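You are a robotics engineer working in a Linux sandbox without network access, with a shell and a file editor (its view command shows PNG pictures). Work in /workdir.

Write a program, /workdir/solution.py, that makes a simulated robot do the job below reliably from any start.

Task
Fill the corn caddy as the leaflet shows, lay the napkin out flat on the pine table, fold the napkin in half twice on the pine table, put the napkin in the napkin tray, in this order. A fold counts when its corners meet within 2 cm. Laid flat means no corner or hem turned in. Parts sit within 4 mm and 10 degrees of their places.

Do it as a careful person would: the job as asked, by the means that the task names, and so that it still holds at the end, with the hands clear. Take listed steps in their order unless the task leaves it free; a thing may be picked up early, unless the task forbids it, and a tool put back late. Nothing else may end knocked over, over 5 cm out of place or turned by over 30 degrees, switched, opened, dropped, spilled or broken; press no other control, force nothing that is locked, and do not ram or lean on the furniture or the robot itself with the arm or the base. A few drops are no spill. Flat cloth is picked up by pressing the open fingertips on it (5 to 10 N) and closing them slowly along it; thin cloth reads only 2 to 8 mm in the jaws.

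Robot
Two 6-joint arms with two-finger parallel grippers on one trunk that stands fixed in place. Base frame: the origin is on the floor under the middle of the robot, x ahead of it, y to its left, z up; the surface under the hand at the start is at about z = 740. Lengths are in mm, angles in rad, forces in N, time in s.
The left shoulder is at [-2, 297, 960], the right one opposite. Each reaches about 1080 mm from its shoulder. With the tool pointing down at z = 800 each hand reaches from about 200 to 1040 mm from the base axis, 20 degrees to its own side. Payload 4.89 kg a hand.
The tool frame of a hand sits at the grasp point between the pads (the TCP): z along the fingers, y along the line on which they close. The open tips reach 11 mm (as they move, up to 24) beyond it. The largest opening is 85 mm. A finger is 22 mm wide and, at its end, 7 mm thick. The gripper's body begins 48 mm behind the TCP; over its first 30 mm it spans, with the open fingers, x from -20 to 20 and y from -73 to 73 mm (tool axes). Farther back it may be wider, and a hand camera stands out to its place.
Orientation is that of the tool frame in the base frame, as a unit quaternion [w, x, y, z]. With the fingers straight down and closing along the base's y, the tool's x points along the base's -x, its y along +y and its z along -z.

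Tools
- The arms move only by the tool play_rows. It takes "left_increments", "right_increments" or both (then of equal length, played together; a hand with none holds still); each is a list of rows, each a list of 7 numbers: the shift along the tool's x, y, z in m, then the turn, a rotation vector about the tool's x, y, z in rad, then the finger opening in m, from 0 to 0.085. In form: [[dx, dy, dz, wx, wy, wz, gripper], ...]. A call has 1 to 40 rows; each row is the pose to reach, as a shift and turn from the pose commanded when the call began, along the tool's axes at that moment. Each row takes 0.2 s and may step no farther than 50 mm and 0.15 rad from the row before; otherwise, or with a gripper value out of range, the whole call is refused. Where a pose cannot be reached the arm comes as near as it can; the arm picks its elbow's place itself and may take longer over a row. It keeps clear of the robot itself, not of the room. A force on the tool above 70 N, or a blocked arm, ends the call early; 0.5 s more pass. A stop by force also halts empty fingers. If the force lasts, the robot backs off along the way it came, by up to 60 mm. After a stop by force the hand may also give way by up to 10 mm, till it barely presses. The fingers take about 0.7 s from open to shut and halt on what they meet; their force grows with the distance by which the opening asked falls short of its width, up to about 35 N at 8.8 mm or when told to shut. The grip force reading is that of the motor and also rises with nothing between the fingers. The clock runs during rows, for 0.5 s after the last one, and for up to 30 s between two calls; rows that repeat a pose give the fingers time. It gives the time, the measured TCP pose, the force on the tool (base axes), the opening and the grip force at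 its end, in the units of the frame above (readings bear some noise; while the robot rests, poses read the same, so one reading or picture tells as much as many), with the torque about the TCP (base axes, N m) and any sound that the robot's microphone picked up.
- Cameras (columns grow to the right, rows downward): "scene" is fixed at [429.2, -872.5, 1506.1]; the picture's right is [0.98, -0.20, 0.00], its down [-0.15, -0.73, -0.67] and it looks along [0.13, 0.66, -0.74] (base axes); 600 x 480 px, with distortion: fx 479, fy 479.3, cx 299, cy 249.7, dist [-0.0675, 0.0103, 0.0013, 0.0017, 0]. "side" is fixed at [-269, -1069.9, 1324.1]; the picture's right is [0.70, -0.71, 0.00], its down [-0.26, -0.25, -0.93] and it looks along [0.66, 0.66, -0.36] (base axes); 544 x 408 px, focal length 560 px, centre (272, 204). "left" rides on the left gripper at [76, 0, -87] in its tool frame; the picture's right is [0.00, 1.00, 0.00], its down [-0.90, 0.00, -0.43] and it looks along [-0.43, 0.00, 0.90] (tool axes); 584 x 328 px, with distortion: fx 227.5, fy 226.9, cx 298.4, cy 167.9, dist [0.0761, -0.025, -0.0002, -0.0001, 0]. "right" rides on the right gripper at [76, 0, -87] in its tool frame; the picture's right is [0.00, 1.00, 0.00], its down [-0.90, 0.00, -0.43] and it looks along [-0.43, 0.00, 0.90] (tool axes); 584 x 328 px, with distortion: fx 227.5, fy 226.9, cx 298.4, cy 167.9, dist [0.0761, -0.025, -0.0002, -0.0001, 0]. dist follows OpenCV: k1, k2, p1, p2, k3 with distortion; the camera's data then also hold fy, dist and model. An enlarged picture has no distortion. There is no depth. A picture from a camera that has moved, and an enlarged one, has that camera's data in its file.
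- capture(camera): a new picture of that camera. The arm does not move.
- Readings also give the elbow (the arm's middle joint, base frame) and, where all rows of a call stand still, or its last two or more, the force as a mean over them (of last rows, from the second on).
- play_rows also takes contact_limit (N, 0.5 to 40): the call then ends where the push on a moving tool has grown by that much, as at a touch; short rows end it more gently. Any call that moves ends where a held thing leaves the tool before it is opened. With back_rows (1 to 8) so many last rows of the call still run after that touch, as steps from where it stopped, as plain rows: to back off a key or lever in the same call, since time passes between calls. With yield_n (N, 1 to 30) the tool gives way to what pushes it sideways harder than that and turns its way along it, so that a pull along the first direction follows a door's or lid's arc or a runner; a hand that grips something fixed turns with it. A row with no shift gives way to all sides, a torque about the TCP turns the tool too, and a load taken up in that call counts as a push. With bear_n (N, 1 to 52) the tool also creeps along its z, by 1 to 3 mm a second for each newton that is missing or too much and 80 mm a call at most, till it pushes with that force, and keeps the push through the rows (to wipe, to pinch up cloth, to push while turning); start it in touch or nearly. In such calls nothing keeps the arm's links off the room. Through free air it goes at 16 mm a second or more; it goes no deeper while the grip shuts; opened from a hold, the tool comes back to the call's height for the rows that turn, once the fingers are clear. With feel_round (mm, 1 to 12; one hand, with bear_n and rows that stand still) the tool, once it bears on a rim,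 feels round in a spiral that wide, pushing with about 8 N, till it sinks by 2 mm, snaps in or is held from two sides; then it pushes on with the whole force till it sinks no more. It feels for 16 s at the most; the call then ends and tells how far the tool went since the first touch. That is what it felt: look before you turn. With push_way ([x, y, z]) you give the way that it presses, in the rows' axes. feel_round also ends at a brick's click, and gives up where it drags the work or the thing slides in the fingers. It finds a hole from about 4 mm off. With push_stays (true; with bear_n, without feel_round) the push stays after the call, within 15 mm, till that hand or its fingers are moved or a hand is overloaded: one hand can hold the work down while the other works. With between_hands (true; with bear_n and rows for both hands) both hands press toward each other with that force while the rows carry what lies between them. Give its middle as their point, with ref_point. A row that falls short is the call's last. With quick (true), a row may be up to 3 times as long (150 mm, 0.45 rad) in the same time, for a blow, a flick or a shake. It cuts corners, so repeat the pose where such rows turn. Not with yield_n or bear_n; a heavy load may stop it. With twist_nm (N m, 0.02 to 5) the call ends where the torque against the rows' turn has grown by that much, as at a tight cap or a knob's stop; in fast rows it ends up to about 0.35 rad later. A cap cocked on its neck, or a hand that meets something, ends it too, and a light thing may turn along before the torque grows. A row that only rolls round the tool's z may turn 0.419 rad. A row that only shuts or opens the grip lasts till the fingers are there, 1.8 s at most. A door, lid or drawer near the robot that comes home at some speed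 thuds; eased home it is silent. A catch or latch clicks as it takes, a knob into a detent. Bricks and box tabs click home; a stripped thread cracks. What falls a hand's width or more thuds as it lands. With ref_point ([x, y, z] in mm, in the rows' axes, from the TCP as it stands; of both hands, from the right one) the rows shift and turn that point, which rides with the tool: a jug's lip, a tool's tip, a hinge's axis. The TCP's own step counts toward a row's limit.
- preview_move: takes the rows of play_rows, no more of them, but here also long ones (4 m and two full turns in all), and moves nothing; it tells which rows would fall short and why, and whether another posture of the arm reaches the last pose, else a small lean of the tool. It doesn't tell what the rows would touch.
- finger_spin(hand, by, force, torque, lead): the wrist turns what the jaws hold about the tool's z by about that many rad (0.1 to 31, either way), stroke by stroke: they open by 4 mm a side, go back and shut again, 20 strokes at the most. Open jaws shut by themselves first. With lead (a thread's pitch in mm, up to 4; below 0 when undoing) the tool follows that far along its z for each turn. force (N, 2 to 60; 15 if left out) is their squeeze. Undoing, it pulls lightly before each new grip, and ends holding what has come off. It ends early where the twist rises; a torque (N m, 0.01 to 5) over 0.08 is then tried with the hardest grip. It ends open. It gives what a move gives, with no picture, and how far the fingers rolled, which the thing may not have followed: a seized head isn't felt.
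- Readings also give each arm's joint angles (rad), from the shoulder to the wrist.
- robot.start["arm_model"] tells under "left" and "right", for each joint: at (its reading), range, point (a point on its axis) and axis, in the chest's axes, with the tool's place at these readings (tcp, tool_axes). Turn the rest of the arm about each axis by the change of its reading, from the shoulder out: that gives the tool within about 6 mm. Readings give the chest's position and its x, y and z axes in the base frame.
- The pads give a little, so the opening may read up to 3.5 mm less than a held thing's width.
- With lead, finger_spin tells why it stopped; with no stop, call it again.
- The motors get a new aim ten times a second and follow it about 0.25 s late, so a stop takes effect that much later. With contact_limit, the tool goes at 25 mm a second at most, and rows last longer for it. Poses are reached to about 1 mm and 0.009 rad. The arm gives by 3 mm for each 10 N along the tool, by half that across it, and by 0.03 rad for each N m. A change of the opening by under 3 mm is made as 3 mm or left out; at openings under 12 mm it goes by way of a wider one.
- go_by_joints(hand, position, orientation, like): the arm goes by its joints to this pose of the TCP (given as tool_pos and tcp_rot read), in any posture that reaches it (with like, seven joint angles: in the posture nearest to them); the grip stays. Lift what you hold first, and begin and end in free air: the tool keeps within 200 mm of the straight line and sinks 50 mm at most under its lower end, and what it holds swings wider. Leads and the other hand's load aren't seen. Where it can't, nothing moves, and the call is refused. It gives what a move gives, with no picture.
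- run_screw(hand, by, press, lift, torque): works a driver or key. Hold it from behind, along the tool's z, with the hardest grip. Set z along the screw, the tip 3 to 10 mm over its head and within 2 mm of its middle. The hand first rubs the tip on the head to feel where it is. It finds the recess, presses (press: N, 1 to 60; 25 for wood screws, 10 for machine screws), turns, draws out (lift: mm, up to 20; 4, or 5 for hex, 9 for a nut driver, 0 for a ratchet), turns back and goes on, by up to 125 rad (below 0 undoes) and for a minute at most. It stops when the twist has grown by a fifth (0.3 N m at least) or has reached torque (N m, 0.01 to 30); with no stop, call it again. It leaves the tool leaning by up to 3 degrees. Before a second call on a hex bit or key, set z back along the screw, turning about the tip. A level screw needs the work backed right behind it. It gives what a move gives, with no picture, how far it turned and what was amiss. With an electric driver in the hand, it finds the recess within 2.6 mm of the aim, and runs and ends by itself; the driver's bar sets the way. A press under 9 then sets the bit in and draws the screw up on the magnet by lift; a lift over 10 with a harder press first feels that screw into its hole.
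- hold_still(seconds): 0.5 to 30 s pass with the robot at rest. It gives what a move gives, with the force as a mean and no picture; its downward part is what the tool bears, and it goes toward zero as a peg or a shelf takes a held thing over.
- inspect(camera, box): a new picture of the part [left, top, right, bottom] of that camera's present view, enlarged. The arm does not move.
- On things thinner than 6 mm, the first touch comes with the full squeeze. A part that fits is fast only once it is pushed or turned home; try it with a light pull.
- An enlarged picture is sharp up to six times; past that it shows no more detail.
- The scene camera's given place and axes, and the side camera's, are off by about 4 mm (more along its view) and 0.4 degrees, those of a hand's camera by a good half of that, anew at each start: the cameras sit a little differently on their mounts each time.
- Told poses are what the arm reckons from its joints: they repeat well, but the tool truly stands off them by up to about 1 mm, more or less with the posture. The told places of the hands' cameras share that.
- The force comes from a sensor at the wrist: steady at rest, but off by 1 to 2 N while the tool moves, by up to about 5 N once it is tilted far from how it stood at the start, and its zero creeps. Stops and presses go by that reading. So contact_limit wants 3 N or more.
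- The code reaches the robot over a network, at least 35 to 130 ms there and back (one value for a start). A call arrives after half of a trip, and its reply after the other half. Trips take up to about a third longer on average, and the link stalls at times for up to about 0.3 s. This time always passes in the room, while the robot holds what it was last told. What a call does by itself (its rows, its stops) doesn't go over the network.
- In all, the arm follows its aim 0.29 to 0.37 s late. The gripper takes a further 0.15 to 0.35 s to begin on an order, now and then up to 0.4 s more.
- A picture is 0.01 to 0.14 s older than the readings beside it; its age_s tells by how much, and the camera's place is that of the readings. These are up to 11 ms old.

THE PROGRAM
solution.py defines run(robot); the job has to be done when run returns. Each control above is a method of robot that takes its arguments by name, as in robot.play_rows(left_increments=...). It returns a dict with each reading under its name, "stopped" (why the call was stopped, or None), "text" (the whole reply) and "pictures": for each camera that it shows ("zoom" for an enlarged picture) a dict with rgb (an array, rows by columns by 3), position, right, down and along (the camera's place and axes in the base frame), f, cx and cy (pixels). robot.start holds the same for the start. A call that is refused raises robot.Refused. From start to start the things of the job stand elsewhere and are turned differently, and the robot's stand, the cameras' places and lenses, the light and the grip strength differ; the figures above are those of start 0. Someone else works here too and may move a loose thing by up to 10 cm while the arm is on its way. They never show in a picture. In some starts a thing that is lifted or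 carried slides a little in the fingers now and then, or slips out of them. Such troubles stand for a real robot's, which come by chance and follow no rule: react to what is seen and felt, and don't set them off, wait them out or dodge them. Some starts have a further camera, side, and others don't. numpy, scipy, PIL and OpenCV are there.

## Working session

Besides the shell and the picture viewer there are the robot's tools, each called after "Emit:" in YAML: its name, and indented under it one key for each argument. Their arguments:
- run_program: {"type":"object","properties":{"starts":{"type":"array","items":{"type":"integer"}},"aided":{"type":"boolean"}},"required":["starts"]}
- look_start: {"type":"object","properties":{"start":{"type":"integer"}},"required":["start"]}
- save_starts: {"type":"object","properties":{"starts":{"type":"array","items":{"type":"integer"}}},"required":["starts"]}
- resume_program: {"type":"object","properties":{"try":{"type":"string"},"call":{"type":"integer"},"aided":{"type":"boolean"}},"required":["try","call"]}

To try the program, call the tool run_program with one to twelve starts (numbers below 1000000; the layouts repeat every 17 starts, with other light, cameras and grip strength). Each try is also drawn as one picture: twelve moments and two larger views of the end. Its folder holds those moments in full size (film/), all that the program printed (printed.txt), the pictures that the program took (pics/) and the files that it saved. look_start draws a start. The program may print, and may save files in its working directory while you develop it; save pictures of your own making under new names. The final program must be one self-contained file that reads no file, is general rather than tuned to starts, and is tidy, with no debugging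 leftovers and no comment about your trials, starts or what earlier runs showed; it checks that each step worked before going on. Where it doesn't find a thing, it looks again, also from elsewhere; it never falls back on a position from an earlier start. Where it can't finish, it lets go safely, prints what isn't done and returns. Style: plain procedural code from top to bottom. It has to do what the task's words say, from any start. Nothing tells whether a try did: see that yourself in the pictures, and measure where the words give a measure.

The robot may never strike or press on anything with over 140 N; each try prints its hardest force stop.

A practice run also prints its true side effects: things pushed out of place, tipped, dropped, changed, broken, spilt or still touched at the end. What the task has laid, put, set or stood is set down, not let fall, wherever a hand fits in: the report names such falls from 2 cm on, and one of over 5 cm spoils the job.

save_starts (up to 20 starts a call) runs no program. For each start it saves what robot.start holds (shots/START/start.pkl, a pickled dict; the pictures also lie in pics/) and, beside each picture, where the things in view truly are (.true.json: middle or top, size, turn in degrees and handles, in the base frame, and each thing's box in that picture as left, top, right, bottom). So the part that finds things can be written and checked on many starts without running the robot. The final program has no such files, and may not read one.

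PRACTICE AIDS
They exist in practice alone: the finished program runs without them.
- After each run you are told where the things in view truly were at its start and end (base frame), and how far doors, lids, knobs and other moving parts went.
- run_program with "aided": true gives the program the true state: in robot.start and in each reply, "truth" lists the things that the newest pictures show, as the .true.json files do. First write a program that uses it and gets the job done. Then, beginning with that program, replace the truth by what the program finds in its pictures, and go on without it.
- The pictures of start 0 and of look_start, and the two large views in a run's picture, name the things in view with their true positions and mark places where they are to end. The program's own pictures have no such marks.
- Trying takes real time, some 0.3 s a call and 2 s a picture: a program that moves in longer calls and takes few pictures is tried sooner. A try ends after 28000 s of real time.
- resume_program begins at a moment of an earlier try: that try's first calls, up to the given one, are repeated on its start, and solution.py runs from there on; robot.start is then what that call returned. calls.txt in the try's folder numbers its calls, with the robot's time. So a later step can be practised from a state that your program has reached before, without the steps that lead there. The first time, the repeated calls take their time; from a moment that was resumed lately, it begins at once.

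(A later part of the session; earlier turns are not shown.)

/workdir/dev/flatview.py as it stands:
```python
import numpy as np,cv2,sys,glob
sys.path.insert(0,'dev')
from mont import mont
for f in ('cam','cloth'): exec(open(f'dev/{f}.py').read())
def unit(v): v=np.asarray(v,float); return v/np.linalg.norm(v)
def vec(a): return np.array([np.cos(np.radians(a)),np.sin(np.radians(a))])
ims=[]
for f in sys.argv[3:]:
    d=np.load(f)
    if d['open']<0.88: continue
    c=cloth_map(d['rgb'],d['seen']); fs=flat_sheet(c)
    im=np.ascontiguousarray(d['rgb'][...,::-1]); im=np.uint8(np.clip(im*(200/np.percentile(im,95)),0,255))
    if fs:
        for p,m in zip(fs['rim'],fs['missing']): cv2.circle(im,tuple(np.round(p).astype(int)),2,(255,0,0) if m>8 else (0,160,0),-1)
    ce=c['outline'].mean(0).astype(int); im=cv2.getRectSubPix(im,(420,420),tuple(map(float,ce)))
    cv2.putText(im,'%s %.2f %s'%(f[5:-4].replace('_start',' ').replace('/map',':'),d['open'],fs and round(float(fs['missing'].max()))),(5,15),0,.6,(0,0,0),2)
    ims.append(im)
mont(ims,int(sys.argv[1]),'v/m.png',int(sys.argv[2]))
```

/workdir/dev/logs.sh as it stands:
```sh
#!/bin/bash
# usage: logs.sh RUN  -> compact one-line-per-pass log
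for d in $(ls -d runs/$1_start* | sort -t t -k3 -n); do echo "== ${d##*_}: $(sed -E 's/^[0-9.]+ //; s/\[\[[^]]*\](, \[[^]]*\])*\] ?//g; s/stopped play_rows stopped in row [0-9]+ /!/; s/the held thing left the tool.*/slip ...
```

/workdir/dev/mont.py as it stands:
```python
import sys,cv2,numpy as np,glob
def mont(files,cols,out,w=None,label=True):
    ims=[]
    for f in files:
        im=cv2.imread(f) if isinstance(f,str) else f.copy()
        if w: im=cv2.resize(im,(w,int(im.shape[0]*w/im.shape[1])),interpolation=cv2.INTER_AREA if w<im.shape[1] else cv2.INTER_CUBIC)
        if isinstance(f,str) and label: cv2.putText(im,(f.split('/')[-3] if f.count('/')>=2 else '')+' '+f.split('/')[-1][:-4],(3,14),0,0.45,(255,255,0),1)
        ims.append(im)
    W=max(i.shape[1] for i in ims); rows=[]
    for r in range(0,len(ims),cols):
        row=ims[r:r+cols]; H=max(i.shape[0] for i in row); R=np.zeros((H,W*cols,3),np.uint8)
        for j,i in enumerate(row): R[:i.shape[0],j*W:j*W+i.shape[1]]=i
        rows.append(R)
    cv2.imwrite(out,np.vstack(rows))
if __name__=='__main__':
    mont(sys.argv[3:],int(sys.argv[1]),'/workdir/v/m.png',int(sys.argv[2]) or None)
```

Emit:
run_program:
  starts: [0,2,3,6,7,8,10,11,12,13,14,16]
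  aided: true

```text
start 0: the program ran to its end; ended at 195 s after 72 calls; force stops 0; side effects: none; picture: runs/010_start0/film.png
truly, at the start (base frame, mm): corn caddy middle [457.0, -394.0, 756.0], turned -80.0 degrees; salt shaker middle [637.0, -401.0, 784.0], turned -165.0 degrees; chili shaker middle [744.0, -370.0, 772.0], turned 136.0 degrees; lavender shaker middle [703.0, -433.0, 784.0], turned -21.0 degrees; butter cup middle [595.0, -543.0, 760.0], turned -45.0 degrees; butter cup lid middle [684.0, -265.0, 764.0], turned 136.0 degrees; corn holder middle [783.0, -440.0, 749.0], turned 35.0 degrees; corn holder middle [624.0, -292.0, 761.0], turned 129.0 degrees; napkin middle [598.0, -34.0, 761.0], its own corners [[598.0, -128.0, 741.0], [509.0, -51.0, 741.0], [674.0, 66.0, 742.0], [656.0, -24.0, 777.0]], 22% lying open; pine table top [748.0, -240.0, 740.0], turned 90.0 degrees; napkin tray top [516.0, 309.0, 746.0], turned -96.0 degrees; seasoning board middle [643.0, -370.0, 758.0], turned -90.0 degrees; napkin tray middle [516.0, 309.0, 755.0], turned -96.0 degrees
truly, at the end (base frame, mm): corn caddy middle [457.0, -394.0, 756.0], turned -80.0 degrees; salt shaker middle [637.0, -401.0, 784.0], turned -165.0 degrees; chili shaker middle [744.0, -370.0, 772.0], turned 136.0 degrees; lavender shaker middle [703.0, -433.0, 784.0], turned -21.0 degrees; butter cup middle [595.0, -543.0, 760.0], turned -45.0 degrees; butter cup lid middle [684.0, -265.0, 764.0], turned 136.0 degrees; corn holder middle [783.0, -440.0, 749.0], turned 35.0 degrees; corn holder middle [624.0, -292.0, 761.0], turned 129.0 degrees; napkin middle [522.0, 265.0, 759.0], its own corners [[642.0, 225.0, 775.0], [525.0, 122.0, 741.0],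 [613.0, 391.0, 749.0], [566.0, 371.0, 747.0]], 34% lying open; pine table top [748.0, -240.0, 740.0], turned 90.0 degrees; napkin tray top [516.0, 309.0, 746.0], turned -96.0 degrees; seasoning board middle [643.0, -370.0, 758.0], turned -90.0 degrees; napkin tray middle [516.0, 309.0, 755.0], turned -96.0 degrees; caddy leaflet middle [983.0, -308.0, 873.0], turned -92.0 degrees

start 2: the program ran to its end; ended at 175 s after 62 calls; force stops 0; side effects: none; picture: runs/010_start2/film.png
truly, at the start (base frame, mm): corn caddy middle [462.0, -391.0, 756.0], turned -82.0 degrees; salt shaker middle [621.0, -593.0, 772.0], turned 46.0 degrees; chili shaker middle [593.0, -480.0, 784.0], turned 62.0 degrees; lavender shaker middle [707.0, -560.0, 772.0], turned 18.0 degrees; butter cup middle [605.0, -403.0, 772.0], turned 66.0 degrees; butter cup lid middle [683.0, -328.0, 764.0], turned -88.0 degrees; corn holder middle [699.0, -492.0, 761.0], turned 121.0 degrees; corn holder middle [553.0, -552.0, 749.0], turned -88.0 degrees; napkin middle [646.0, -129.0, 761.0], its own corners [[636.0, -254.0, 741.0], [584.0, -163.0, 741.0], [700.0, -27.0, 742.0], [650.0, -105.0, 784.0]], 22% lying open; pine table top [748.0, -290.0, 740.0], turned 90.0 degrees; napkin tray top [514.0, 229.0, 746.0], turned -94.0 degrees; seasoning board middle [643.0, -420.0, 758.0], turned -90.0 degrees; napkin tray middle [514.0, 229.0, 755.0], turned -94.0 degrees
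truly, at the end (base frame, mm): corn caddy middle [410.0, -391.0, 756.0], turned -75.0 degrees; salt shaker middle [621.0, -593.0, 772.0], turned 46.0 degrees; chili shaker middle [593.0, -480.0, 784.0], turned 62.0 degrees; lavender shaker middle [707.0, -560.0, 772.0], turned 18.0 degrees; butter cup middle [605.0, -403.0, 772.0], turned 66.0 degrees; butter cup lid middle [683.0, -328.0, 764.0], turned -88.0 degrees; corn holder middle [699.0, -492.0, 761.0], turned 121.0 degrees; corn holder middle [553.0, -552.0, 749.0], turned -88.0 degrees; napkin middle [512.0, 181.0, 756.0], its own corners [[591.0, 95.0, 752.0], [528.0, 120.0, 746.0], [597.0, 274.0, 747.0], [561.0, 285.0, 747.0]], 29% lying open; pine table top [748.0, -290.0, 740.0], turned 90.0 degrees; napkin tray top [514.0, 229.0, 746.0], turned -94.0 degrees; seasoning board middle [643.0, -420.0, 758.0], turned -90.0 degrees; napkin tray middle [514.0, 229.0, 755.0], turned -94.0 degrees; caddy leaflet middle [962.0, -330.0, 873.0], turned -75.0 degrees

start 3: the program ran to its end; ended at 114 s after 39 calls; force stops 1, the hardest at 70 N; side effects: none; picture: runs/010_start3/film.png
truly, at the start (base frame, mm): corn caddy middle [456.0, -397.0, 756.0], turned -91.0 degrees; salt shaker middle [674.0, -576.0, 757.0], turned 177.0 degrees; chili shaker middle [750.0, -474.0, 772.0], turned -11.0 degrees; lavender shaker middle [596.0, -561.0, 772.0], turned 15.0 degrees; butter cup middle [702.0, -383.0, 772.0], turned 4.0 degrees; butter cup lid middle [598.0, -371.0, 764.0], turned -93.0 degrees; corn holder middle [666.0, -323.0, 761.0], turned 38.0 degrees; corn holder middle [633.0, -320.0, 761.0], turned -23.0 degrees; napkin middle [586.0, -90.0, 761.0], its own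 corners [[578.0, -178.0, 741.0], [508.0, -97.0, 741.0], [652.0, 10.0, 741.0], [605.0, -73.0, 793.0]], 22% lying open; pine table top [748.0, -290.0, 740.0], turned 90.0 degrees; napkin tray top [521.0, 263.0, 746.0], turned -92.0 degrees; napkin tray middle [521.0, 263.0, 755.0], turned -92.0 degrees; seasoning board middle [632.0, -408.0, 758.0], turned -93.0 degrees
truly, at the end (base frame, mm): corn caddy middle [456.0, -397.0, 756.0], turned -91.0 degrees; salt shaker middle [674.0, -576.0, 757.0], turned 177.0 degrees; chili shaker middle [750.0, -474.0, 772.0], turned -11.0 degrees; lavender shaker middle [596.0, -561.0, 772.0], turned 15.0 degrees; butter cup middle [702.0, -383.0, 772.0], turned 4.0 degrees; butter cup lid middle [598.0, -371.0, 764.0], turned -93.0 degrees; corn holder middle [666.0, -323.0, 761.0], turned 38.0 degrees; corn holder middle [633.0, -320.0, 761.0], turned -23.0 degrees; napkin middle [447.0, -34.0, 745.0], its own corners [[374.0, -259.0, 754.0], [562.0, -60.0, 746.0], [452.0, 75.0, 744.0], [545.0, -1.0, 742.0]], 47% lying open; pine table top [748.0, -290.0, 740.0], turned 90.0 degrees; napkin tray top [521.0, 263.0, 746.0], turned -92.0 degrees; napkin tray middle [521.0, 263.0, 755.0], turned -92.0 degrees

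start 6: the program ran to its end; ended at 204 s after 81 calls; force stops 0; side effects: none; picture: runs/010_start6/film.png
truly, at the start (base frame, mm): corn caddy middle [451.0, -397.0, 756.0], turned -90.0 degrees; salt shaker middle [656.0, -258.0, 784.0], turned -19.0 degrees; chili shaker middle [723.0, -317.0, 772.0], turned 26.0 degrees; lavender shaker middle [750.0, -404.0, 772.0], turned -144.0 degrees; butter cup middle [662.0, -544.0, 760.0], turned 94.0 degrees; butter cup lid middle [593.0, -319.0, 764.0], turned -93.0 degrees; corn holder middle [586.0, -385.0, 761.0], turned 107.0 degrees; corn holder middle [671.0, -318.0, 761.0], turned -155.0 degrees; napkin middle [597.0, -68.0, 762.0], its own corners [[567.0, -167.0, 741.0], [513.0, -74.0, 741.0], [678.0, -2.0, 745.0], [604.0, -77.0, 802.0]], 22% lying open; pine table top [748.0, -240.0, 740.0], turned 90.0 degrees; napkin tray top [507.0, 288.0, 746.0], turned -81.0 degrees; seasoning board middle [628.0, -357.0, 758.0], turned -93.0 degrees; napkin tray middle [507.0, 288.0, 755.0], turned -81.0 degrees
truly, at the end (base frame, mm): corn caddy middle [451.0, -397.0, 756.0], turned -90.0 degrees; salt shaker middle [656.0, -258.0, 784.0], turned -19.0 degrees; chili shaker middle [723.0, -317.0, 772.0], turned 26.0 degrees; lavender shaker middle [750.0, -404.0, 772.0], turned -144.0 degrees; butter cup middle [662.0, -544.0, 760.0], turned 94.0 degrees; butter cup lid middle [593.0, -319.0, 764.0], turned -93.0 degrees; corn holder middle [586.0, -385.0, 761.0], turned 107.0 degrees; corn holder middle [671.0, -318.0, 761.0], turned -155.0 degrees; napkin middle [508.0, 267.0, 755.0], its own corners [[609.0, 268.0, 750.0], [573.0, 266.0, 746.0], [549.0, 338.0, 765.0],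 [550.0, 353.0, 747.0]], 27% lying open; pine table top [748.0, -240.0, 740.0], turned 90.0 degrees; napkin tray top [507.0, 288.0, 746.0], turned -81.0 degrees; seasoning board middle [628.0, -357.0, 758.0], turned -93.0 degrees; napkin tray middle [507.0, 288.0, 755.0], turned -81.0 degrees; caddy leaflet middle [971.0, -294.0, 873.0], turned -81.0 degrees

start 7: the program ran to its end; ended at 146 s after 60 calls; force stops 0; side effects: none; picture: runs/010_start7/film.png
truly, at the start (base frame, mm): corn caddy middle [497.0, -351.0, 756.0], turned -95.0 degrees; salt shaker middle [735.0, -291.0, 784.0], turned -165.0 degrees; chili shaker middle [582.0, -479.0, 757.0], turned -91.0 degrees; lavender shaker middle [813.0, -413.0, 772.0], turned -62.0 degrees; butter cup middle [657.0, -406.0, 772.0], turned -90.0 degrees; butter cup lid middle [657.0, -334.0, 764.0], turned -90.0 degrees; corn holder middle [685.0, -537.0, 749.0], turned 82.0 degrees; corn holder middle [787.0, -295.0, 749.0], turned -23.0 degrees; napkin middle [669.0, -66.0, 761.0], its own corners [[677.0, -168.0, 741.0], [585.0, -100.0, 741.0], [731.0, 40.0, 741.0], [752.0, -67.0, 747.0]], 23% lying open; pine table top [798.0, -240.0, 740.0], turned 90.0 degrees; napkin tray top [552.0, 272.0, 746.0], turned -95.0 degrees; napkin tray middle [552.0, 272.0, 755.0], turned -95.0 degrees; seasoning board middle [693.0, -370.0, 758.0], turned -90.0 degrees
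truly, at the end (base frame, mm): corn caddy middle [497.0, -351.0, 756.0], turned -95.0 degrees; salt shaker middle [735.0, -291.0, 784.0], turned -165.0 degrees; chili shaker middle [582.0, -479.0, 757.0], turned -91.0 degrees; lavender shaker middle [813.0, -413.0, 772.0], turned -62.0 degrees; butter cup middle [657.0, -406.0, 772.0], turned -90.0 degrees; butter cup lid middle [657.0, -334.0, 764.0], turned -90.0 degrees; corn holder middle [685.0, -537.0, 749.0], turned 82.0 degrees; corn holder middle [787.0, -295.0, 749.0], turned -23.0 degrees; napkin middle [551.0, 226.0, 757.0], its own corners [[655.0, 167.0, 771.0], [592.0, 143.0, 741.0], [641.0, 360.0, 749.0], [645.0, 333.0, 747.0]], 35% lying open; pine table top [798.0, -240.0, 740.0], turned 90.0 degrees; napkin tray top [552.0, 272.0, 746.0], turned -95.0 degrees; seasoning board middle [693.0, -370.0, 758.0], turned -90.0 degrees; napkin tray middle [552.0, 272.0, 755.0], turned -95.0 degrees; caddy leaflet middle [1018.0, -264.0, 873.0], turned -94.0 degrees

start 8: the program ran to its end; ended at 140 s after 52 calls; force stops 0; side effects: none; picture: runs/010_start8/film.png
truly, at the start (base frame, mm): corn caddy middle [472.0, -400.0, 756.0], turned -92.0 degrees; salt shaker middle [608.0, -372.0, 784.0], turned -64.0 degrees; chili shaker middle [602.0, -594.0, 757.0], turned -179.0 degrees; lavender shaker middle [754.0, -399.0, 772.0], turned 116.0 degrees; butter cup middle [607.0, -456.0, 772.0], turned -90.0 degrees; butter cup lid middle [719.0, -579.0, 752.0], turned 63.0 degrees; corn holder middle [667.0, -368.0, 761.0], turned 153.0 degrees; corn holder middle [744.0, -470.0, 749.0], turned 127.0 degrees; napkin middle [567.0, -50.0, 760.0], its own corners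 [[557.0, -134.0, 741.0], [492.0, -54.0, 741.0], [646.0, 49.0, 742.0], [585.0, -38.0, 793.0]], 23% lying open; pine table top [748.0, -290.0, 740.0], turned 90.0 degrees; napkin tray top [535.0, 238.0, 746.0], turned -67.0 degrees; seasoning board middle [643.0, -420.0, 758.0], turned -90.0 degrees; napkin tray middle [535.0, 238.0, 755.0], turned -67.0 degrees
truly, at the end (base frame, mm): corn caddy middle [472.0, -400.0, 756.0], turned -92.0 degrees; salt shaker middle [608.0, -372.0, 784.0], turned -64.0 degrees; chili shaker middle [602.0, -594.0, 757.0], turned -179.0 degrees; lavender shaker middle [754.0, -399.0, 772.0], turned 116.0 degrees; butter cup middle [607.0, -456.0, 772.0], turned -90.0 degrees; butter cup lid middle [719.0, -579.0, 752.0], turned 63.0 degrees; corn holder middle [667.0, -368.0, 761.0], turned 153.0 degrees; corn holder middle [744.0, -470.0, 749.0], turned 127.0 degrees; napkin middle [544.0, 211.0, 755.0], its own corners [[660.0, 187.0, 756.0], [577.0, 206.0, 746.0], [566.0, 316.0, 749.0], [565.0, 343.0, 747.0]], 27% lying open; pine table top [748.0, -290.0, 740.0], turned 90.0 degrees; napkin tray top [535.0, 238.0, 746.0], turned -67.0 degrees; seasoning board middle [643.0, -420.0, 758.0], turned -90.0 degrees; napkin tray middle [535.0, 238.0, 755.0], turned -67.0 degrees; caddy leaflet middle [931.0, -363.0, 873.0], turned -86.0 degrees

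start 10: the program ran to its end; ended at 117 s after 42 calls; force stops 0; side effects: none; picture: runs/010_start10/film.png
truly, at the start (base frame, mm): corn caddy middle [369.0, -424.0, 756.0], turned -89.0 degrees; salt shaker middle [605.0, -366.0, 784.0], turned 150.0 degrees; chili shaker middle [678.0, -463.0, 772.0], turned -117.0 degrees; lavender shaker middle [599.0, -581.0, 757.0], turned 6.0 degrees; butter cup middle [552.0, -458.0, 772.0], turned 149.0 degrees; butter cup lid middle [502.0, -385.0, 764.0], turned -84.0 degrees; corn holder middle [462.0, -602.0, 749.0], turned 146.0 degrees; corn holder middle [563.0, -562.0, 749.0], turned 127.0 degrees; napkin middle [580.0, -84.0, 763.0], its own corners [[577.0, -181.0, 741.0], [503.0, -107.0, 741.0], [643.0, 3.0, 741.0], [589.0, -79.0, 803.0]], 22% lying open; pine table top [648.0, -290.0, 740.0], turned 90.0 degrees; napkin tray top [435.0, 234.0, 746.0], turned -71.0 degrees; seasoning board middle [542.0, -417.0, 758.0], turned -84.0 degrees; napkin tray middle [435.0, 234.0, 755.0], turned -71.0 degrees
truly, at the end (base frame, mm): corn caddy middle [369.0, -424.0, 756.0], turned -89.0 degrees; salt shaker middle [605.0, -366.0, 784.0], turned 150.0 degrees; chili shaker middle [678.0, -463.0, 772.0], turned -117.0 degrees; lavender shaker middle [599.0, -581.0, 757.0], turned 6.0 degrees; butter cup middle [552.0, -458.0, 772.0], turned 149.0 degrees; butter cup lid middle [502.0, -385.0, 764.0], turned -84.0 degrees; corn holder middle [462.0, -602.0, 749.0], turned 146.0 degrees; corn holder middle [563.0, -562.0, 749.0], turned 127.0 degrees; napkin middle [515.0, -113.0, 753.0], its own corners [[720.0, -144.0, 742.0], [474.0, -169.0, 741.0], [324.0, -184.0, 741.0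], [507.0, -48.0, 740.0]], 34% lying open; pine table top [648.0, -290.0, 740.0], turned 90.0 degrees; napkin tray top [435.0, 234.0, 746.0], turned -71.0 degrees; napkin tray middle [435.0, 234.0, 755.0], turned -71.0 degrees

start 11: the program ran to its end; ended at 126 s after 47 calls; force stops 0; side effects: none; picture: runs/010_start11/film.png
truly, at the start (base frame, mm): corn caddy middle [318.0, -331.0, 756.0], turned -94.0 degrees; salt shaker middle [531.0, -254.0, 784.0], turned -120.0 degrees; chili shaker middle [612.0, -430.0, 757.0], turned 89.0 degrees; lavender shaker middle [621.0, -239.0, 772.0], turned -121.0 degrees; butter cup middle [464.0, -509.0, 760.0], turned 149.0 degrees; butter cup lid middle [447.0, -366.0, 764.0], turned -73.0 degrees; corn holder middle [664.0, -298.0, 749.0], turned 21.0 degrees; corn holder middle [520.0, -413.0, 761.0], turned -135.0 degrees; napkin middle [439.0, 38.0, 761.0], its own corners [[450.0, -60.0, 741.0], [362.0, 9.0, 741.0], [498.0, 124.0, 741.0], [488.0, 30.0, 796.0]], 24% lying open; pine table top [598.0, -190.0, 740.0], turned 90.0 degrees; napkin tray top [349.0, 335.0, 746.0], turned -83.0 degrees; seasoning board middle [491.0, -327.0, 758.0], turned -92.0 degrees; caddy leaflet middle [808.0, -222.0, 873.0], turned -86.0 degrees; blue t-shirt middle [588.0, -816.0, 768.0], its own corners (two of the hem, then the upper outer ends) [[525.0, -798.0, 742.0], [554.0, -885.0, 742.0], [584.0, -912.0, 741.0], [544.0, -733.0, 741.0]], the middle of its top edge [688.0, -837.0, 742.0], 20% lying open
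truly, at the end (base frame, mm): corn caddy middle [318.0, -331.0, 756.0], turned -94.0 degrees; salt shaker middle [531.0, -254.0, 784.0], turned -120.0 degrees; chili shaker middle [612.0, -430.0, 757.0], turned 89.0 degrees; lavender shaker middle [621.0, -239.0, 772.0], turned -121.0 degrees; butter cup middle [464.0, -509.0, 760.0], turned 149.0 degrees; butter cup lid middle [447.0, -366.0, 764.0], turned -73.0 degrees; corn holder middle [664.0, -298.0, 749.0], turned 21.0 degrees; corn holder middle [520.0, -413.0, 761.0], turned -135.0 degrees; napkin middle [373.0, 292.0, 762.0], its own corners [[423.0, 216.0, 768.0], [401.0, 196.0, 746.0], [416.0, 422.0, 747.0], [416.0, 394.0, 749.0]], 27% lying open; pine table top [598.0, -190.0, 740.0], turned 90.0 degrees; napkin tray top [349.0, 335.0, 746.0], turned -83.0 degrees; seasoning board middle [491.0, -327.0, 758.0], turned -92.0 degrees; napkin tray middle [349.0, 335.0, 755.0], turned -83.0 degrees; caddy leaflet middle [808.0, -222.0, 873.0], turned -86.0 degrees

start 12: the program ran to its end; ended at 169 s after 64 calls; force stops 0; side effects: none; picture: runs/010_start12/film.png
truly, at the start (base frame, mm): corn caddy middle [443.0, -436.0, 756.0], turned -91.0 degrees; salt shaker middle [755.0, -520.0, 772.0], turned -110.0 degrees; chili shaker middle [747.0, -326.0, 772.0], turned -155.0 degrees; lavender shaker middle [649.0, -314.0, 784.0], turned 10.0 degrees; butter cup middle [673.0, -515.0, 772.0], turned 60.0 degrees; butter cup lid middle [759.0, -394.0, 752.0], turned -75.0 degrees; corn holder middle [549.0, -490.0, 749.0], turned -2.0 degrees; corn holder middle [703.0, -448.0, 761.0], turned 104.0 degrees; napkin middle [639.0, -51.0, 761.0], its own corners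 [[621.0, -141.0, 741.0], [557.0, -45.0, 741.0], [719.0, 14.0, 741.0], [663.0, -45.0, 782.0]], 22% lying open; pine table top [748.0, -290.0, 740.0], turned 90.0 degrees; napkin tray top [537.0, 252.0, 746.0], turned -90.0 degrees; seasoning board middle [643.0, -420.0, 758.0], turned -90.0 degrees; napkin tray middle [537.0, 252.0, 755.0], turned -90.0 degrees
truly, at the end (base frame, mm): corn caddy middle [443.0, -436.0, 756.0], turned -91.0 degrees; salt shaker middle [755.0, -520.0, 772.0], turned -110.0 degrees; chili shaker middle [747.0, -326.0, 772.0], turned -155.0 degrees; lavender shaker middle [651.0, -321.0, 784.0], turned 8.0 degrees; butter cup middle [673.0, -515.0, 772.0], turned 60.0 degrees; butter cup lid middle [759.0, -394.0, 752.0], turned -75.0 degrees; corn holder middle [549.0, -490.0, 749.0], turned -2.0 degrees; corn holder middle [703.0, -448.0, 761.0], turned 104.0 degrees; napkin middle [525.0, 223.0, 756.0], its own corners [[629.0, 255.0, 748.0], [545.0, 344.0, 752.0], [591.0, 339.0, 747.0], [649.0, 167.0, 748.0]], 29% lying open; pine table top [748.0, -290.0, 740.0], turned 90.0 degrees; napkin tray top [537.0, 252.0, 746.0], turned -90.0 degrees; seasoning board middle [643.0, -420.0, 758.0], turned -90.0 degrees; napkin tray middle [537.0, 252.0, 755.0], turned -90.0 degrees; caddy leaflet middle [949.0, -317.0, 873.0], turned -79.0 degrees

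start 13: the program ran to its end; ended at 162 s after 56 calls; force stops 0; side effects: none; picture: runs/010_start13/film.png
truly, at the start (base frame, mm): corn caddy middle [356.0, -407.0, 756.0], turned -84.0 degrees; salt shaker middle [560.0, -371.0, 784.0], turned -120.0 degrees; chili shaker middle [591.0, -501.0, 784.0], turned 148.0 degrees; lavender shaker middle [504.0, -457.0, 784.0], turned 128.0 degrees; butter cup middle [673.0, -355.0, 760.0], turned 153.0 degrees; butter cup lid middle [656.0, -441.0, 752.0], turned -14.0 degrees; corn holder middle [547.0, -555.0, 749.0], turned 71.0 degrees; corn holder middle [485.0, -355.0, 761.0], turned -56.0 degrees; napkin middle [518.0, -53.0, 762.0], its own corners [[496.0, -134.0, 741.0], [435.0, -51.0, 741.0], [605.0, 16.0, 741.0], [528.0, -65.0, 801.0]], 22% lying open; pine table top [648.0, -290.0, 740.0], turned 90.0 degrees; napkin tray top [436.0, 259.0, 746.0], turned -90.0 degrees; seasoning board middle [527.0, -409.0, 758.0], turned -91.0 degrees; napkin tray middle [436.0, 259.0, 755.0], turned -90.0 degrees
truly, at the end (base frame, mm): corn caddy middle [356.0, -407.0, 756.0], turned -84.0 degrees; salt shaker middle [560.0, -371.0, 784.0], turned -120.0 degrees; chili shaker middle [591.0, -501.0, 784.0], turned 148.0 degrees; lavender shaker middle [504.0, -457.0, 784.0], turned 128.0 degrees; butter cup middle [673.0, -355.0, 760.0], turned 153.0 degrees; butter cup lid middle [656.0, -441.0, 752.0], turned -14.0 degrees; corn holder middle [547.0, -555.0, 749.0], turned 71.0 degrees; corn holder middle [485.0, -355.0, 761.0], turned -56.0 degrees; napkin middle [571.0, -76.0, 745.0], its own corners [[551.0, -192.0, 749.0], [652.0, 73.0, 750.0], [429.0, -44.0, 744.0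], [459.0, -256.0, 751.0]], 57% lying open; pine table top [648.0, -290.0, 740.0], turned 90.0 degrees; napkin tray top [436.0, 259.0, 746.0], turned -90.0 degrees; napkin tray middle [436.0, 259.0, 755.0], turned -90.0 degrees

start 14: the program ran to its end; ended at 123 s after 49 calls; force stops 0; side effects: none; picture: runs/010_start14/film.png
truly, at the start (base frame, mm): corn caddy middle [348.0, -305.0, 756.0], turned -85.0 degrees; salt shaker middle [538.0, -462.0, 772.0], turned -68.0 degrees; chili shaker middle [674.0, -233.0, 772.0], turned 150.0 degrees; lavender shaker middle [495.0, -272.0, 784.0], turned 7.0 degrees; butter cup middle [564.0, -353.0, 772.0], turned 122.0 degrees; butter cup lid middle [678.0, -393.0, 752.0], turned 172.0 degrees; corn holder middle [597.0, -267.0, 761.0], turned -16.0 degrees; corn holder middle [460.0, -381.0, 751.0], turned 16.0 degrees; napkin middle [558.0, 48.0, 759.0], its own corners [[532.0, -73.0, 741.0], [474.0, 31.0, 741.0], [631.0, 128.0, 741.0], [570.0, 65.0, 791.0]], 23% lying open; pine table top [648.0, -190.0, 740.0], turned 90.0 degrees; napkin tray top [388.0, 362.0, 746.0], turned -88.0 degrees; seasoning board middle [551.0, -317.0, 758.0], turned -92.0 degrees; caddy leaflet middle [868.0, -239.0, 873.0], turned -90.0 degrees; napkin tray middle [388.0, 362.0, 755.0], turned -88.0 degrees
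truly, at the end (base frame, mm): corn caddy middle [348.0, -305.0, 756.0], turned -85.0 degrees; salt shaker middle [538.0, -462.0, 772.0], turned -68.0 degrees; chili shaker middle [674.0, -233.0, 772.0], turned 150.0 degrees; lavender shaker middle [495.0, -272.0, 784.0], turned 7.0 degrees; butter cup middle [564.0, -353.0, 772.0], turned 122.0 degrees; butter cup lid middle [678.0, -393.0, 752.0], turned 172.0 degrees; corn holder middle [597.0, -267.0, 761.0], turned -16.0 degrees; corn holder middle [460.0, -381.0, 751.0], turned 16.0 degrees; napkin middle [419.0, 20.0, 743.0], its own corners [[261.0, -139.0, 741.0], [270.0, 195.0, 741.0], [607.0, 183.0, 745.0], [578.0, -169.0, 741.0]], 93% lying open; pine table top [648.0, -190.0, 740.0], turned 90.0 degrees; napkin tray top [388.0, 362.0, 746.0], turned -88.0 degrees; napkin tray middle [388.0, 362.0, 755.0], turned -88.0 degrees

start 16: the program ran to its end; ended at 124 s after 45 calls; force stops 0; side effects: none; picture: runs/010_start16/film.png
truly, at the start (base frame, mm): corn caddy middle [394.0, -413.0, 756.0], turned -86.0 degrees; salt shaker middle [685.0, -452.0, 772.0], turned -47.0 degrees; chili shaker middle [535.0, -577.0, 772.0], turned -37.0 degrees; lavender shaker middle [566.0, -461.0, 784.0], turned 82.0 degrees; butter cup middle [720.0, -371.0, 760.0], turned 39.0 degrees; butter cup lid middle [535.0, -362.0, 764.0], turned 133.0 degrees; corn holder middle [627.0, -307.0, 761.0], turned -101.0 degrees; corn holder middle [610.0, -452.0, 761.0], turned -175.0 degrees; napkin middle [498.0, -70.0, 762.0], its own corners [[470.0, -162.0, 741.0], [439.0, -85.0, 741.0], [588.0, -22.0, 742.0], [530.0, -66.0, 787.0]], 22% lying open; pine table top [698.0, -290.0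, 740.0], turned 90.0 degrees; napkin tray top [442.0, 249.0, 746.0], turned -85.0 degrees; seasoning board middle [593.0, -417.0, 758.0], turned -92.0 degrees; napkin tray middle [442.0, 249.0, 755.0], turned -85.0 degrees
truly, at the end (base frame, mm): corn caddy middle [394.0, -413.0, 756.0], turned -86.0 degrees; salt shaker middle [685.0, -452.0, 772.0], turned -47.0 degrees; chili shaker middle [535.0, -577.0, 772.0], turned -37.0 degrees; lavender shaker middle [566.0, -461.0, 784.0], turned 82.0 degrees; butter cup middle [720.0, -371.0, 760.0], turned 39.0 degrees; butter cup lid middle [535.0, -362.0, 764.0], turned 133.0 degrees; corn holder middle [627.0, -307.0, 761.0], turned -101.0 degrees; corn holder middle [610.0, -452.0, 761.0], turned -175.0 degrees; napkin middle [545.0, -68.0, 750.0], its own corners [[425.0, -53.0, 741.0], [574.0, -38.0, 741.0], [747.0, -104.0, 741.0], [513.0, -101.0, 741.0]], 33% lying open; pine table top [698.0, -290.0, 740.0], turned 90.0 degrees; napkin tray top [442.0, 249.0, 746.0], turned -85.0 degrees; napkin tray middle [442.0, 249.0, 755.0], turned -85.0 degrees
```

```bash
cd /workdir; bash dev/logs.sh 010 | sed 's/!(left F stretch/S/; s/!(right F stretch/S/; s/pinch //g'
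```

```text
== start0: R 0 T 0
   pass 0.22 miss None tips 10 (1.39, 11) tips [2.0, 3.2] S [2.0, 2.8]
   pass 0.48 miss None hem 286 270 0.99 tips [2.0, 2.4] S [1.5, 2.4]
   pass 0.87 miss 18/27/21/15 pull
   pass 0.95 miss 17/17/14/14 hem 328 338 0.94 hem [2.0, 1.5]
   pass 0.91 miss 28/14/13/28 pull
   pass 0.95 miss 25/13/13/25 hem 332 320 1.0 hem [1.5, 3.2]
   pass 0.96 miss 14/14/7/6 pull
   pass 0.99 miss 11/11/11/6 f1 [2.4, 2.8] laid [2.4, 2.0]
   fold1 0.5 miss None GAPS f1 [349, 338, 6, 19, 355, 332] box [178, 355, 176, 354] f2 [0.0, 3.6] retry [2.0, 3.6] laid [2.0, 3.6]
   fold2 0.28 miss None GAPS f2 [18, 24, 87, 64, 88, 63] box [187, 172, 194, 209] tray [6.0, 2.0] hang [2.4, 2.0] GAPS tray [156, 51, 283, 165, 169, 252] real 1663 
== start2: R 1 T 0
   pass 0.22 miss None tips 8 (1.45, 12) tips [4.3, 3.2] S [2.4, 2.8]
   pass 0.3 miss None tips 7 (1.37, 16) tips [2.0, 0.0] retry [2.0, 0.0] retry [2.0, 2.0] S [2.0, 1.5]
   pass 0.84 miss None pull
   pass 0.89 miss None hem 349 345 0.99 hem [2.0, 2.0]
   pass 0.91 miss None pull
   pass 0.97 miss 7/3/6/7 f1 [2.0, 2.4] laid [2.0, 2.0]
   fold1 0.5 miss None GAPS f1 [331, 353, 25, 2, 353, 331] box [176, 356, 176, 356] f2 [2.0, 3.2] laid [2.0, 2.0]
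   fold2 0.27 miss None GAPS f2 [69, 30, 85, 74, 90, 93] box [180, 167, 208, 184] tray [2.4, 2.4] hang [2.4, 2.4] GAPS tray [68, 38, 169, 192, 179, 168] real 1571 
== start3: R 2 T 0
   pass 0.22 miss None tips 8 (1.37, 9) tips [4.3, 8.5] S [4.0, 7.2]
   pass 0.6 miss None hem 301 331 0.92 hem [1.6, 0.0] !(right the force on the tool passed its limit at 70 N (the reading retry [1.6, 13.1] LOST [1.6, 0.0]
   pass 0.27 miss None tips 6 (1.45, 1) tips [5.2, 3.6] S [3.6, 2.9]
   pass 0.36 miss None tips 5 (1.36, 19) tips [1.6, 4.9] stretch [0.7, 2.3]
   pass 0.47 miss None real 1042 
== start6: R 0 T 1
   pass 0.22 miss None tips 8 (1.22, 15) tips [2.4, 3.6] S [2.4, 2.8]
   pass 0.57 miss None hem 308 322 1.0 hem [2.8, 2.4]
   pass 0.89 miss 16/16/17/17 pull
   pass 0.96 miss 5/2/17/17 hem 349 341 0.98 hem [4.3, 2.0]
   pass 0.95 miss 12/9/19/19 pull
   pass 0.98 miss 4/7/20/20 hem 337 332 1.0 hem [2.0, 1.5]
   pass 0.94 miss 6/6/22/22 pull
   pass 0.97 miss 5/3/14/14 hem 356 345 0.99 hem [1.3, 2.0]
   pass 0.94 miss 30/30/18/18 pull
   pass 1.0 miss 8/8/7/5 f1 [2.4, 2.4] laid [2.4, 2.4]
   fold1 0.49 miss None GAPS f1 [338, 348, 21, 5, 352, 334] box [174, 349, 175, 355] f2 [2.4, 2.4] laid [2.4, 2.4]
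   fold2 0.26 miss None GAPS f2 [47, 34, 60, 86, 69, 92] box [178, 184, 206, 171] tray [3.2, 6.9] hang [2.4, 2.4] GAPS tray [36, 15, 76, 103, 92, 90] real 1591 
== start7: R 1 T 1
   pass 0.23 miss None tips 8 (1.45, 11) tips [5.2, 6.8] S [2.4, 2.8]
   pass 0.44 miss None hem 276 265 0.99 tips [2.0, 2.0] S [2.0, 2.0]
   pass 0.86 miss 22/26/12/6 pull
   pass 0.97 miss 12/12/4/4 hem 345 338 1.0 hem [1.6, 0.4] retry [1.6, 2.0]
   pass 0.94 miss 33/3/7/33 pull
   pass 0.98 miss 7/7/7/7 f1 [2.0, 3.2] laid [2.0, 2.0]
   fold1 0.5 miss None GAPS f1 [349, 351, 11, 7, 358, 342] box [177, 352, 168, 359] f2 [2.4, 6.4] laid [2.4, 1.6]
   fold2 0.33 miss None GAPS f2 [80, 12, 132, 124, 136, 125] box [176, 202, 205, 254] tray [1.6, 5.2] hang [1.6, 2.0] GAPS tray [67, 27, 222, 166, 194, 197] real 1288 
== start8: R 2 T 1
   pass 0.23 miss None tips 9 (1.25, 20) tips [4.4, 7.1] S [2.0, 2.4]
   pass 0.63 miss None hem 294 318 0.96 hem [4.4, 2.0]
   pass 0.71 miss None hem 344 334 0.97 hem [2.0, 2.0]
   pass 0.92 miss 15/16/10/3 pull
   pass 0.98 miss 6/7/5/4 f1 [2.0, 2.4] laid [2.0, 2.4]
   fold1 0.49 miss None GAPS f1 [357, 351, 3, 7, 358, 350] box [173, 352, 173, 356] !(right slip f2 [3.7, 5.1] laid [2.0, 2.4]
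   fold2 0.28 miss None GAPS f2 [76, 26, 92, 75, 95, 91] box [174, 174, 195, 211] tray [10.5, 4.8] hang [10.5, 4.4] GAPS tray [85, 27, 111, 183, 160, 138] real 1123 
== start10: R 0 T 0
   pass 0.22 miss None tips 6 (1.28, 10) tips [5.6, 8.1] S [2.8, 2.5]
   pass 0.36 miss None hem 354 332 0.99 hem [0.0, 0.0] retry [1.9, 2.5]
   pass 0.65 miss None hem 340 314 0.99 tips [1.9, 0.0] retry [1.9, 5.3] S [1.9, 1.9]
   pass 0.81 miss None hem 311 313 0.93 tips [0.0, 2.5] retry [6.8, 1.9] !(left slip LOST [0.0, 1.9]
   pass 0.34 miss None real 1123 
== start11: R 1 T 0
   pass 0.24 miss None tips 7 (1.44, 4) tips [4.0, 4.7] S [3.7, 2.5]
   pass 0.37 miss None hem 334 321 0.99 hem [0.0, 0.0] retry [1.9, 1.9]
   pass 0.9 miss 24/30/8/4 pull
   pass 0.96 miss 7/7/6/3 f1 [1.9, 1.9] laid [1.9, 1.9]
   fold1 0.49 miss None GAPS f1 [345, 344, 3, 6, 348, 341] box [171, 352, 173, 347] f2 [1.9, 3.7] laid [1.9, 3.7]
   fold2 0.26 miss None GAPS f2 [78, 21, 69, 84, 72, 90] box [174, 170, 184, 191] tray [3.1, 4.3] hang [1.9, 1.9] GAPS tray [30, 28, 226, 178, 206, 199] real 1241 
== start12: R 2 T 0
   pass 0.22 miss None tips 9 (1.23, 32) tips [3.6, 4.3] S [3.6, 2.2]
   pass 0.56 miss None hem 343 331 0.98 hem [1.4, 4.0]
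   pass 0.9 miss 23/4/9/27 pull
   pass 0.93 miss 17/5/8/29 hem 355 348 0.99 hem [2.2, 2.2]
   pass 0.88 miss None pull
   pass 0.97 miss 2/12/4/2 hem 368 352 1.0 hem [3.2, 1.4]
   pass 0.94 miss 11/4/4/11 f1 [2.2, 2.2] laid [2.2, 2.2]
   fold1 0.49 miss None GAPS f1 [9, 7, 349, 352, 356, 345] box [358, 176, 347, 169] f2 [2.2, 1.4] laid [2.2, 1.4]
   fold2 0.31 miss None GAPS f2 [43, 165, 25, 126, 45, 169] box [153, 198, 234, 242] tray [3.6, 3.2] hang [3.6, 3.2] GAPS tray [122, 182, 46, 90, 92, 205] real 1376 
== start13: R 0 T 1
   pass 0.22 miss None tips 7 (1.15, 15) tips [4.9, 4.5] S [2.1, 2.1]
   pass 0.67 miss None hem 290 279 1.0 tips [2.1, 2.1] S [2.1, 2.1]
   pass 0.85 miss None pull
   pass 0.93 miss 12/4/8/17 hem 350 342 1.0 hem [3.8, 1.8]
   pass 0.95 miss 13/13/8/4 pull
   pass 0.98 miss 13/13/8/3 hem 362 349 1.0 hem [1.0, 0.0] !(right slip retry [1.0, 18.9] LOST [1.0, 0.0]
   pass 0.33 miss None tips 6 (1.25, 34) tips [4.9, 1.8] S [4.5, 1.8]
   pass 0.57 miss None real 1212 
== start14: R 1 T 1
   pass 0.23 miss None tips 8 (1.21, 26) !(left slip tips [19.3, 16.0] LOST [2.3, 0.0]
   pass 0.32 miss None tips 10 (1.44, 1) tips [4.3, 10.4] S [3.2, 2.0]
   pass 0.76 miss None hem 308 301 1.0 tips [7.9, 1.6] S [1.6, 1.6]
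   pass 0.82 miss None hem 337 353 1.0 hem [1.6, 3.2]
   pass 0.88 miss None pull
   pass 0.88 miss None hem 324 312 1.0 tips [0.7, 2.0] S [0.7, 2.0]
   pass 0.93 miss 32/4/12/32 real 1006 
== start16: R 2 T 1
   pass 0.22 miss None tips 8 (1.19, 37) tips [3.6, 5.6] S [3.6, 2.4]
   pass 0.57 miss None hem 214 206 1.0 tips [4.4, 2.4] S [2.0, 2.4]
   pass 0.67 miss None hem 250 262 0.85 tips [4.0, 5.2] S [2.8, 2.4]
   pass 0.72 miss None hem 211 240 0.82 tips [2.0, 7.6] S [2.0, 2.0]
   pass 0.71 miss None hem 265 301 0.9 tips [0.8, 3.2] !(left slip LOST [0.0, 1.6]
   pass 0.33 miss None real 1065 
```

```bash
cd /workdir
python3 - <<'E'
import numpy as np,cv2,sys,glob
sys.path.insert(0,'dev')
from mont import mont
ims=[]
for k in (-2,-1):
  for s in (0,2,6,8,11):
    f=sorted(glob.glob(f'runs/010_start{s}/map*.npz'))[k]; d=np.load(f); im=np.ascontiguousarray(d['rgb'][...,::-1]); im=np.uint8(np.clip(im*(200/np.percentile(im,95)),0,255))
    for i,p in enumerate(d['true'][:,:2]-d['o']): cv2.circle(im,tuple(p.astype(int)),3,(255,0,0),-1); cv2.putText(im,str(i),tuple((p+[4,-4]).astype(int)),0,.5,(255,0,0),1)
    ims.append(im[170:430,90:490])
mont([ims[i] for i in (0,5,1,6,2,7,3,8,4,9)],4,'v/m.png',450)
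E
```

```text
(no output)
```

View /workdir/v/m.png

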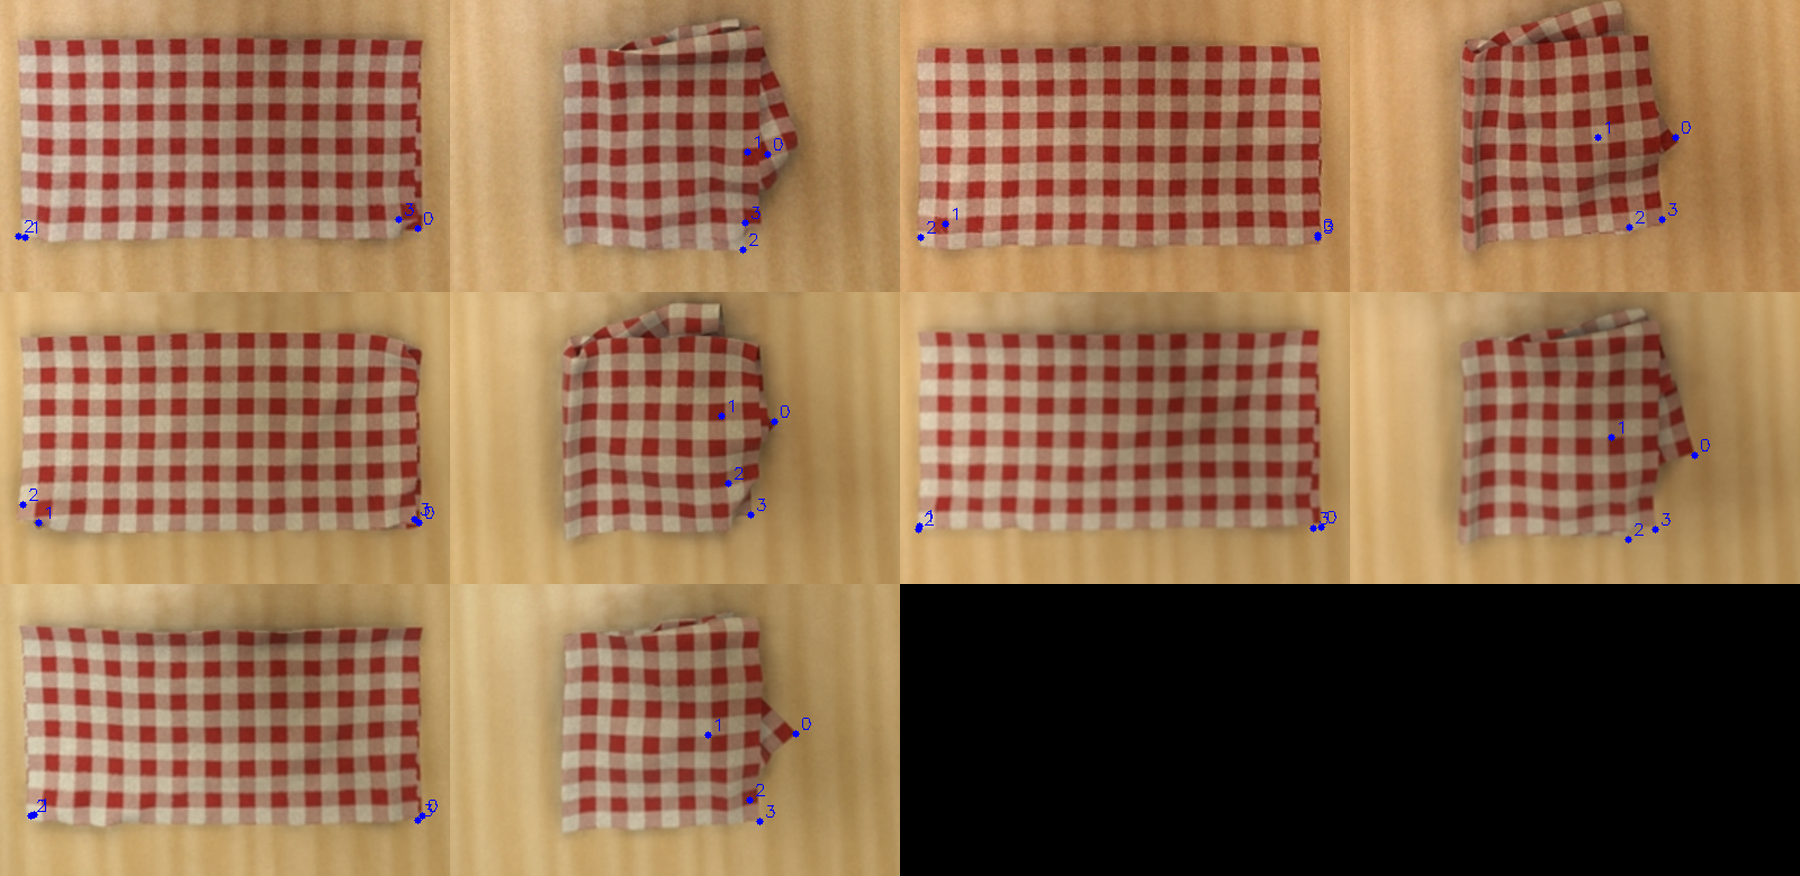

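```bash
cd /workdir; python3 dev/flatview.py 4 450 runs/010_start0/map0[4678].npz runs/010_start6/map0[468].npz runs/010_start6/map10.npz runs/010_start12/map0[46].npz runs/010_start13/map0[46].npz; grep -n "" runs/010_start11/calls.txt | sed -n '20,36p' | cut -d: -f2 | tr '\n' ';'; grep VIEW runs/010_start11/log.txt | cut -c1-20
```

```text
20 57.7 s play_rows;21 59.5 s play_rows;22 59.5 s inspect;23 62.1 s play_rows;24 63.9 s play_rows;25 64.7 s play_rows;26 66.4 s play_rows;27 66.5 s inspect;28 69.0 s play_rows;29 74.7 s play_rows;30 78.9 s play_rows;31 80.7 s play_rows;32 82.7 s play_rows;33 82.8 s inspect;34 84.8 s play_rows;35 97.0 s play_rows;36 101.8 s play_rows;3.9 VIEW 1 pass [[45
27.9 VIEW 2 pass [[3
59.5 VIEW 3 pass [[6
66.4 VIEW 4 pass [[6
82.7 VIEW 5 fold1 [[
106.6 VIEW 6 fold2 [
```

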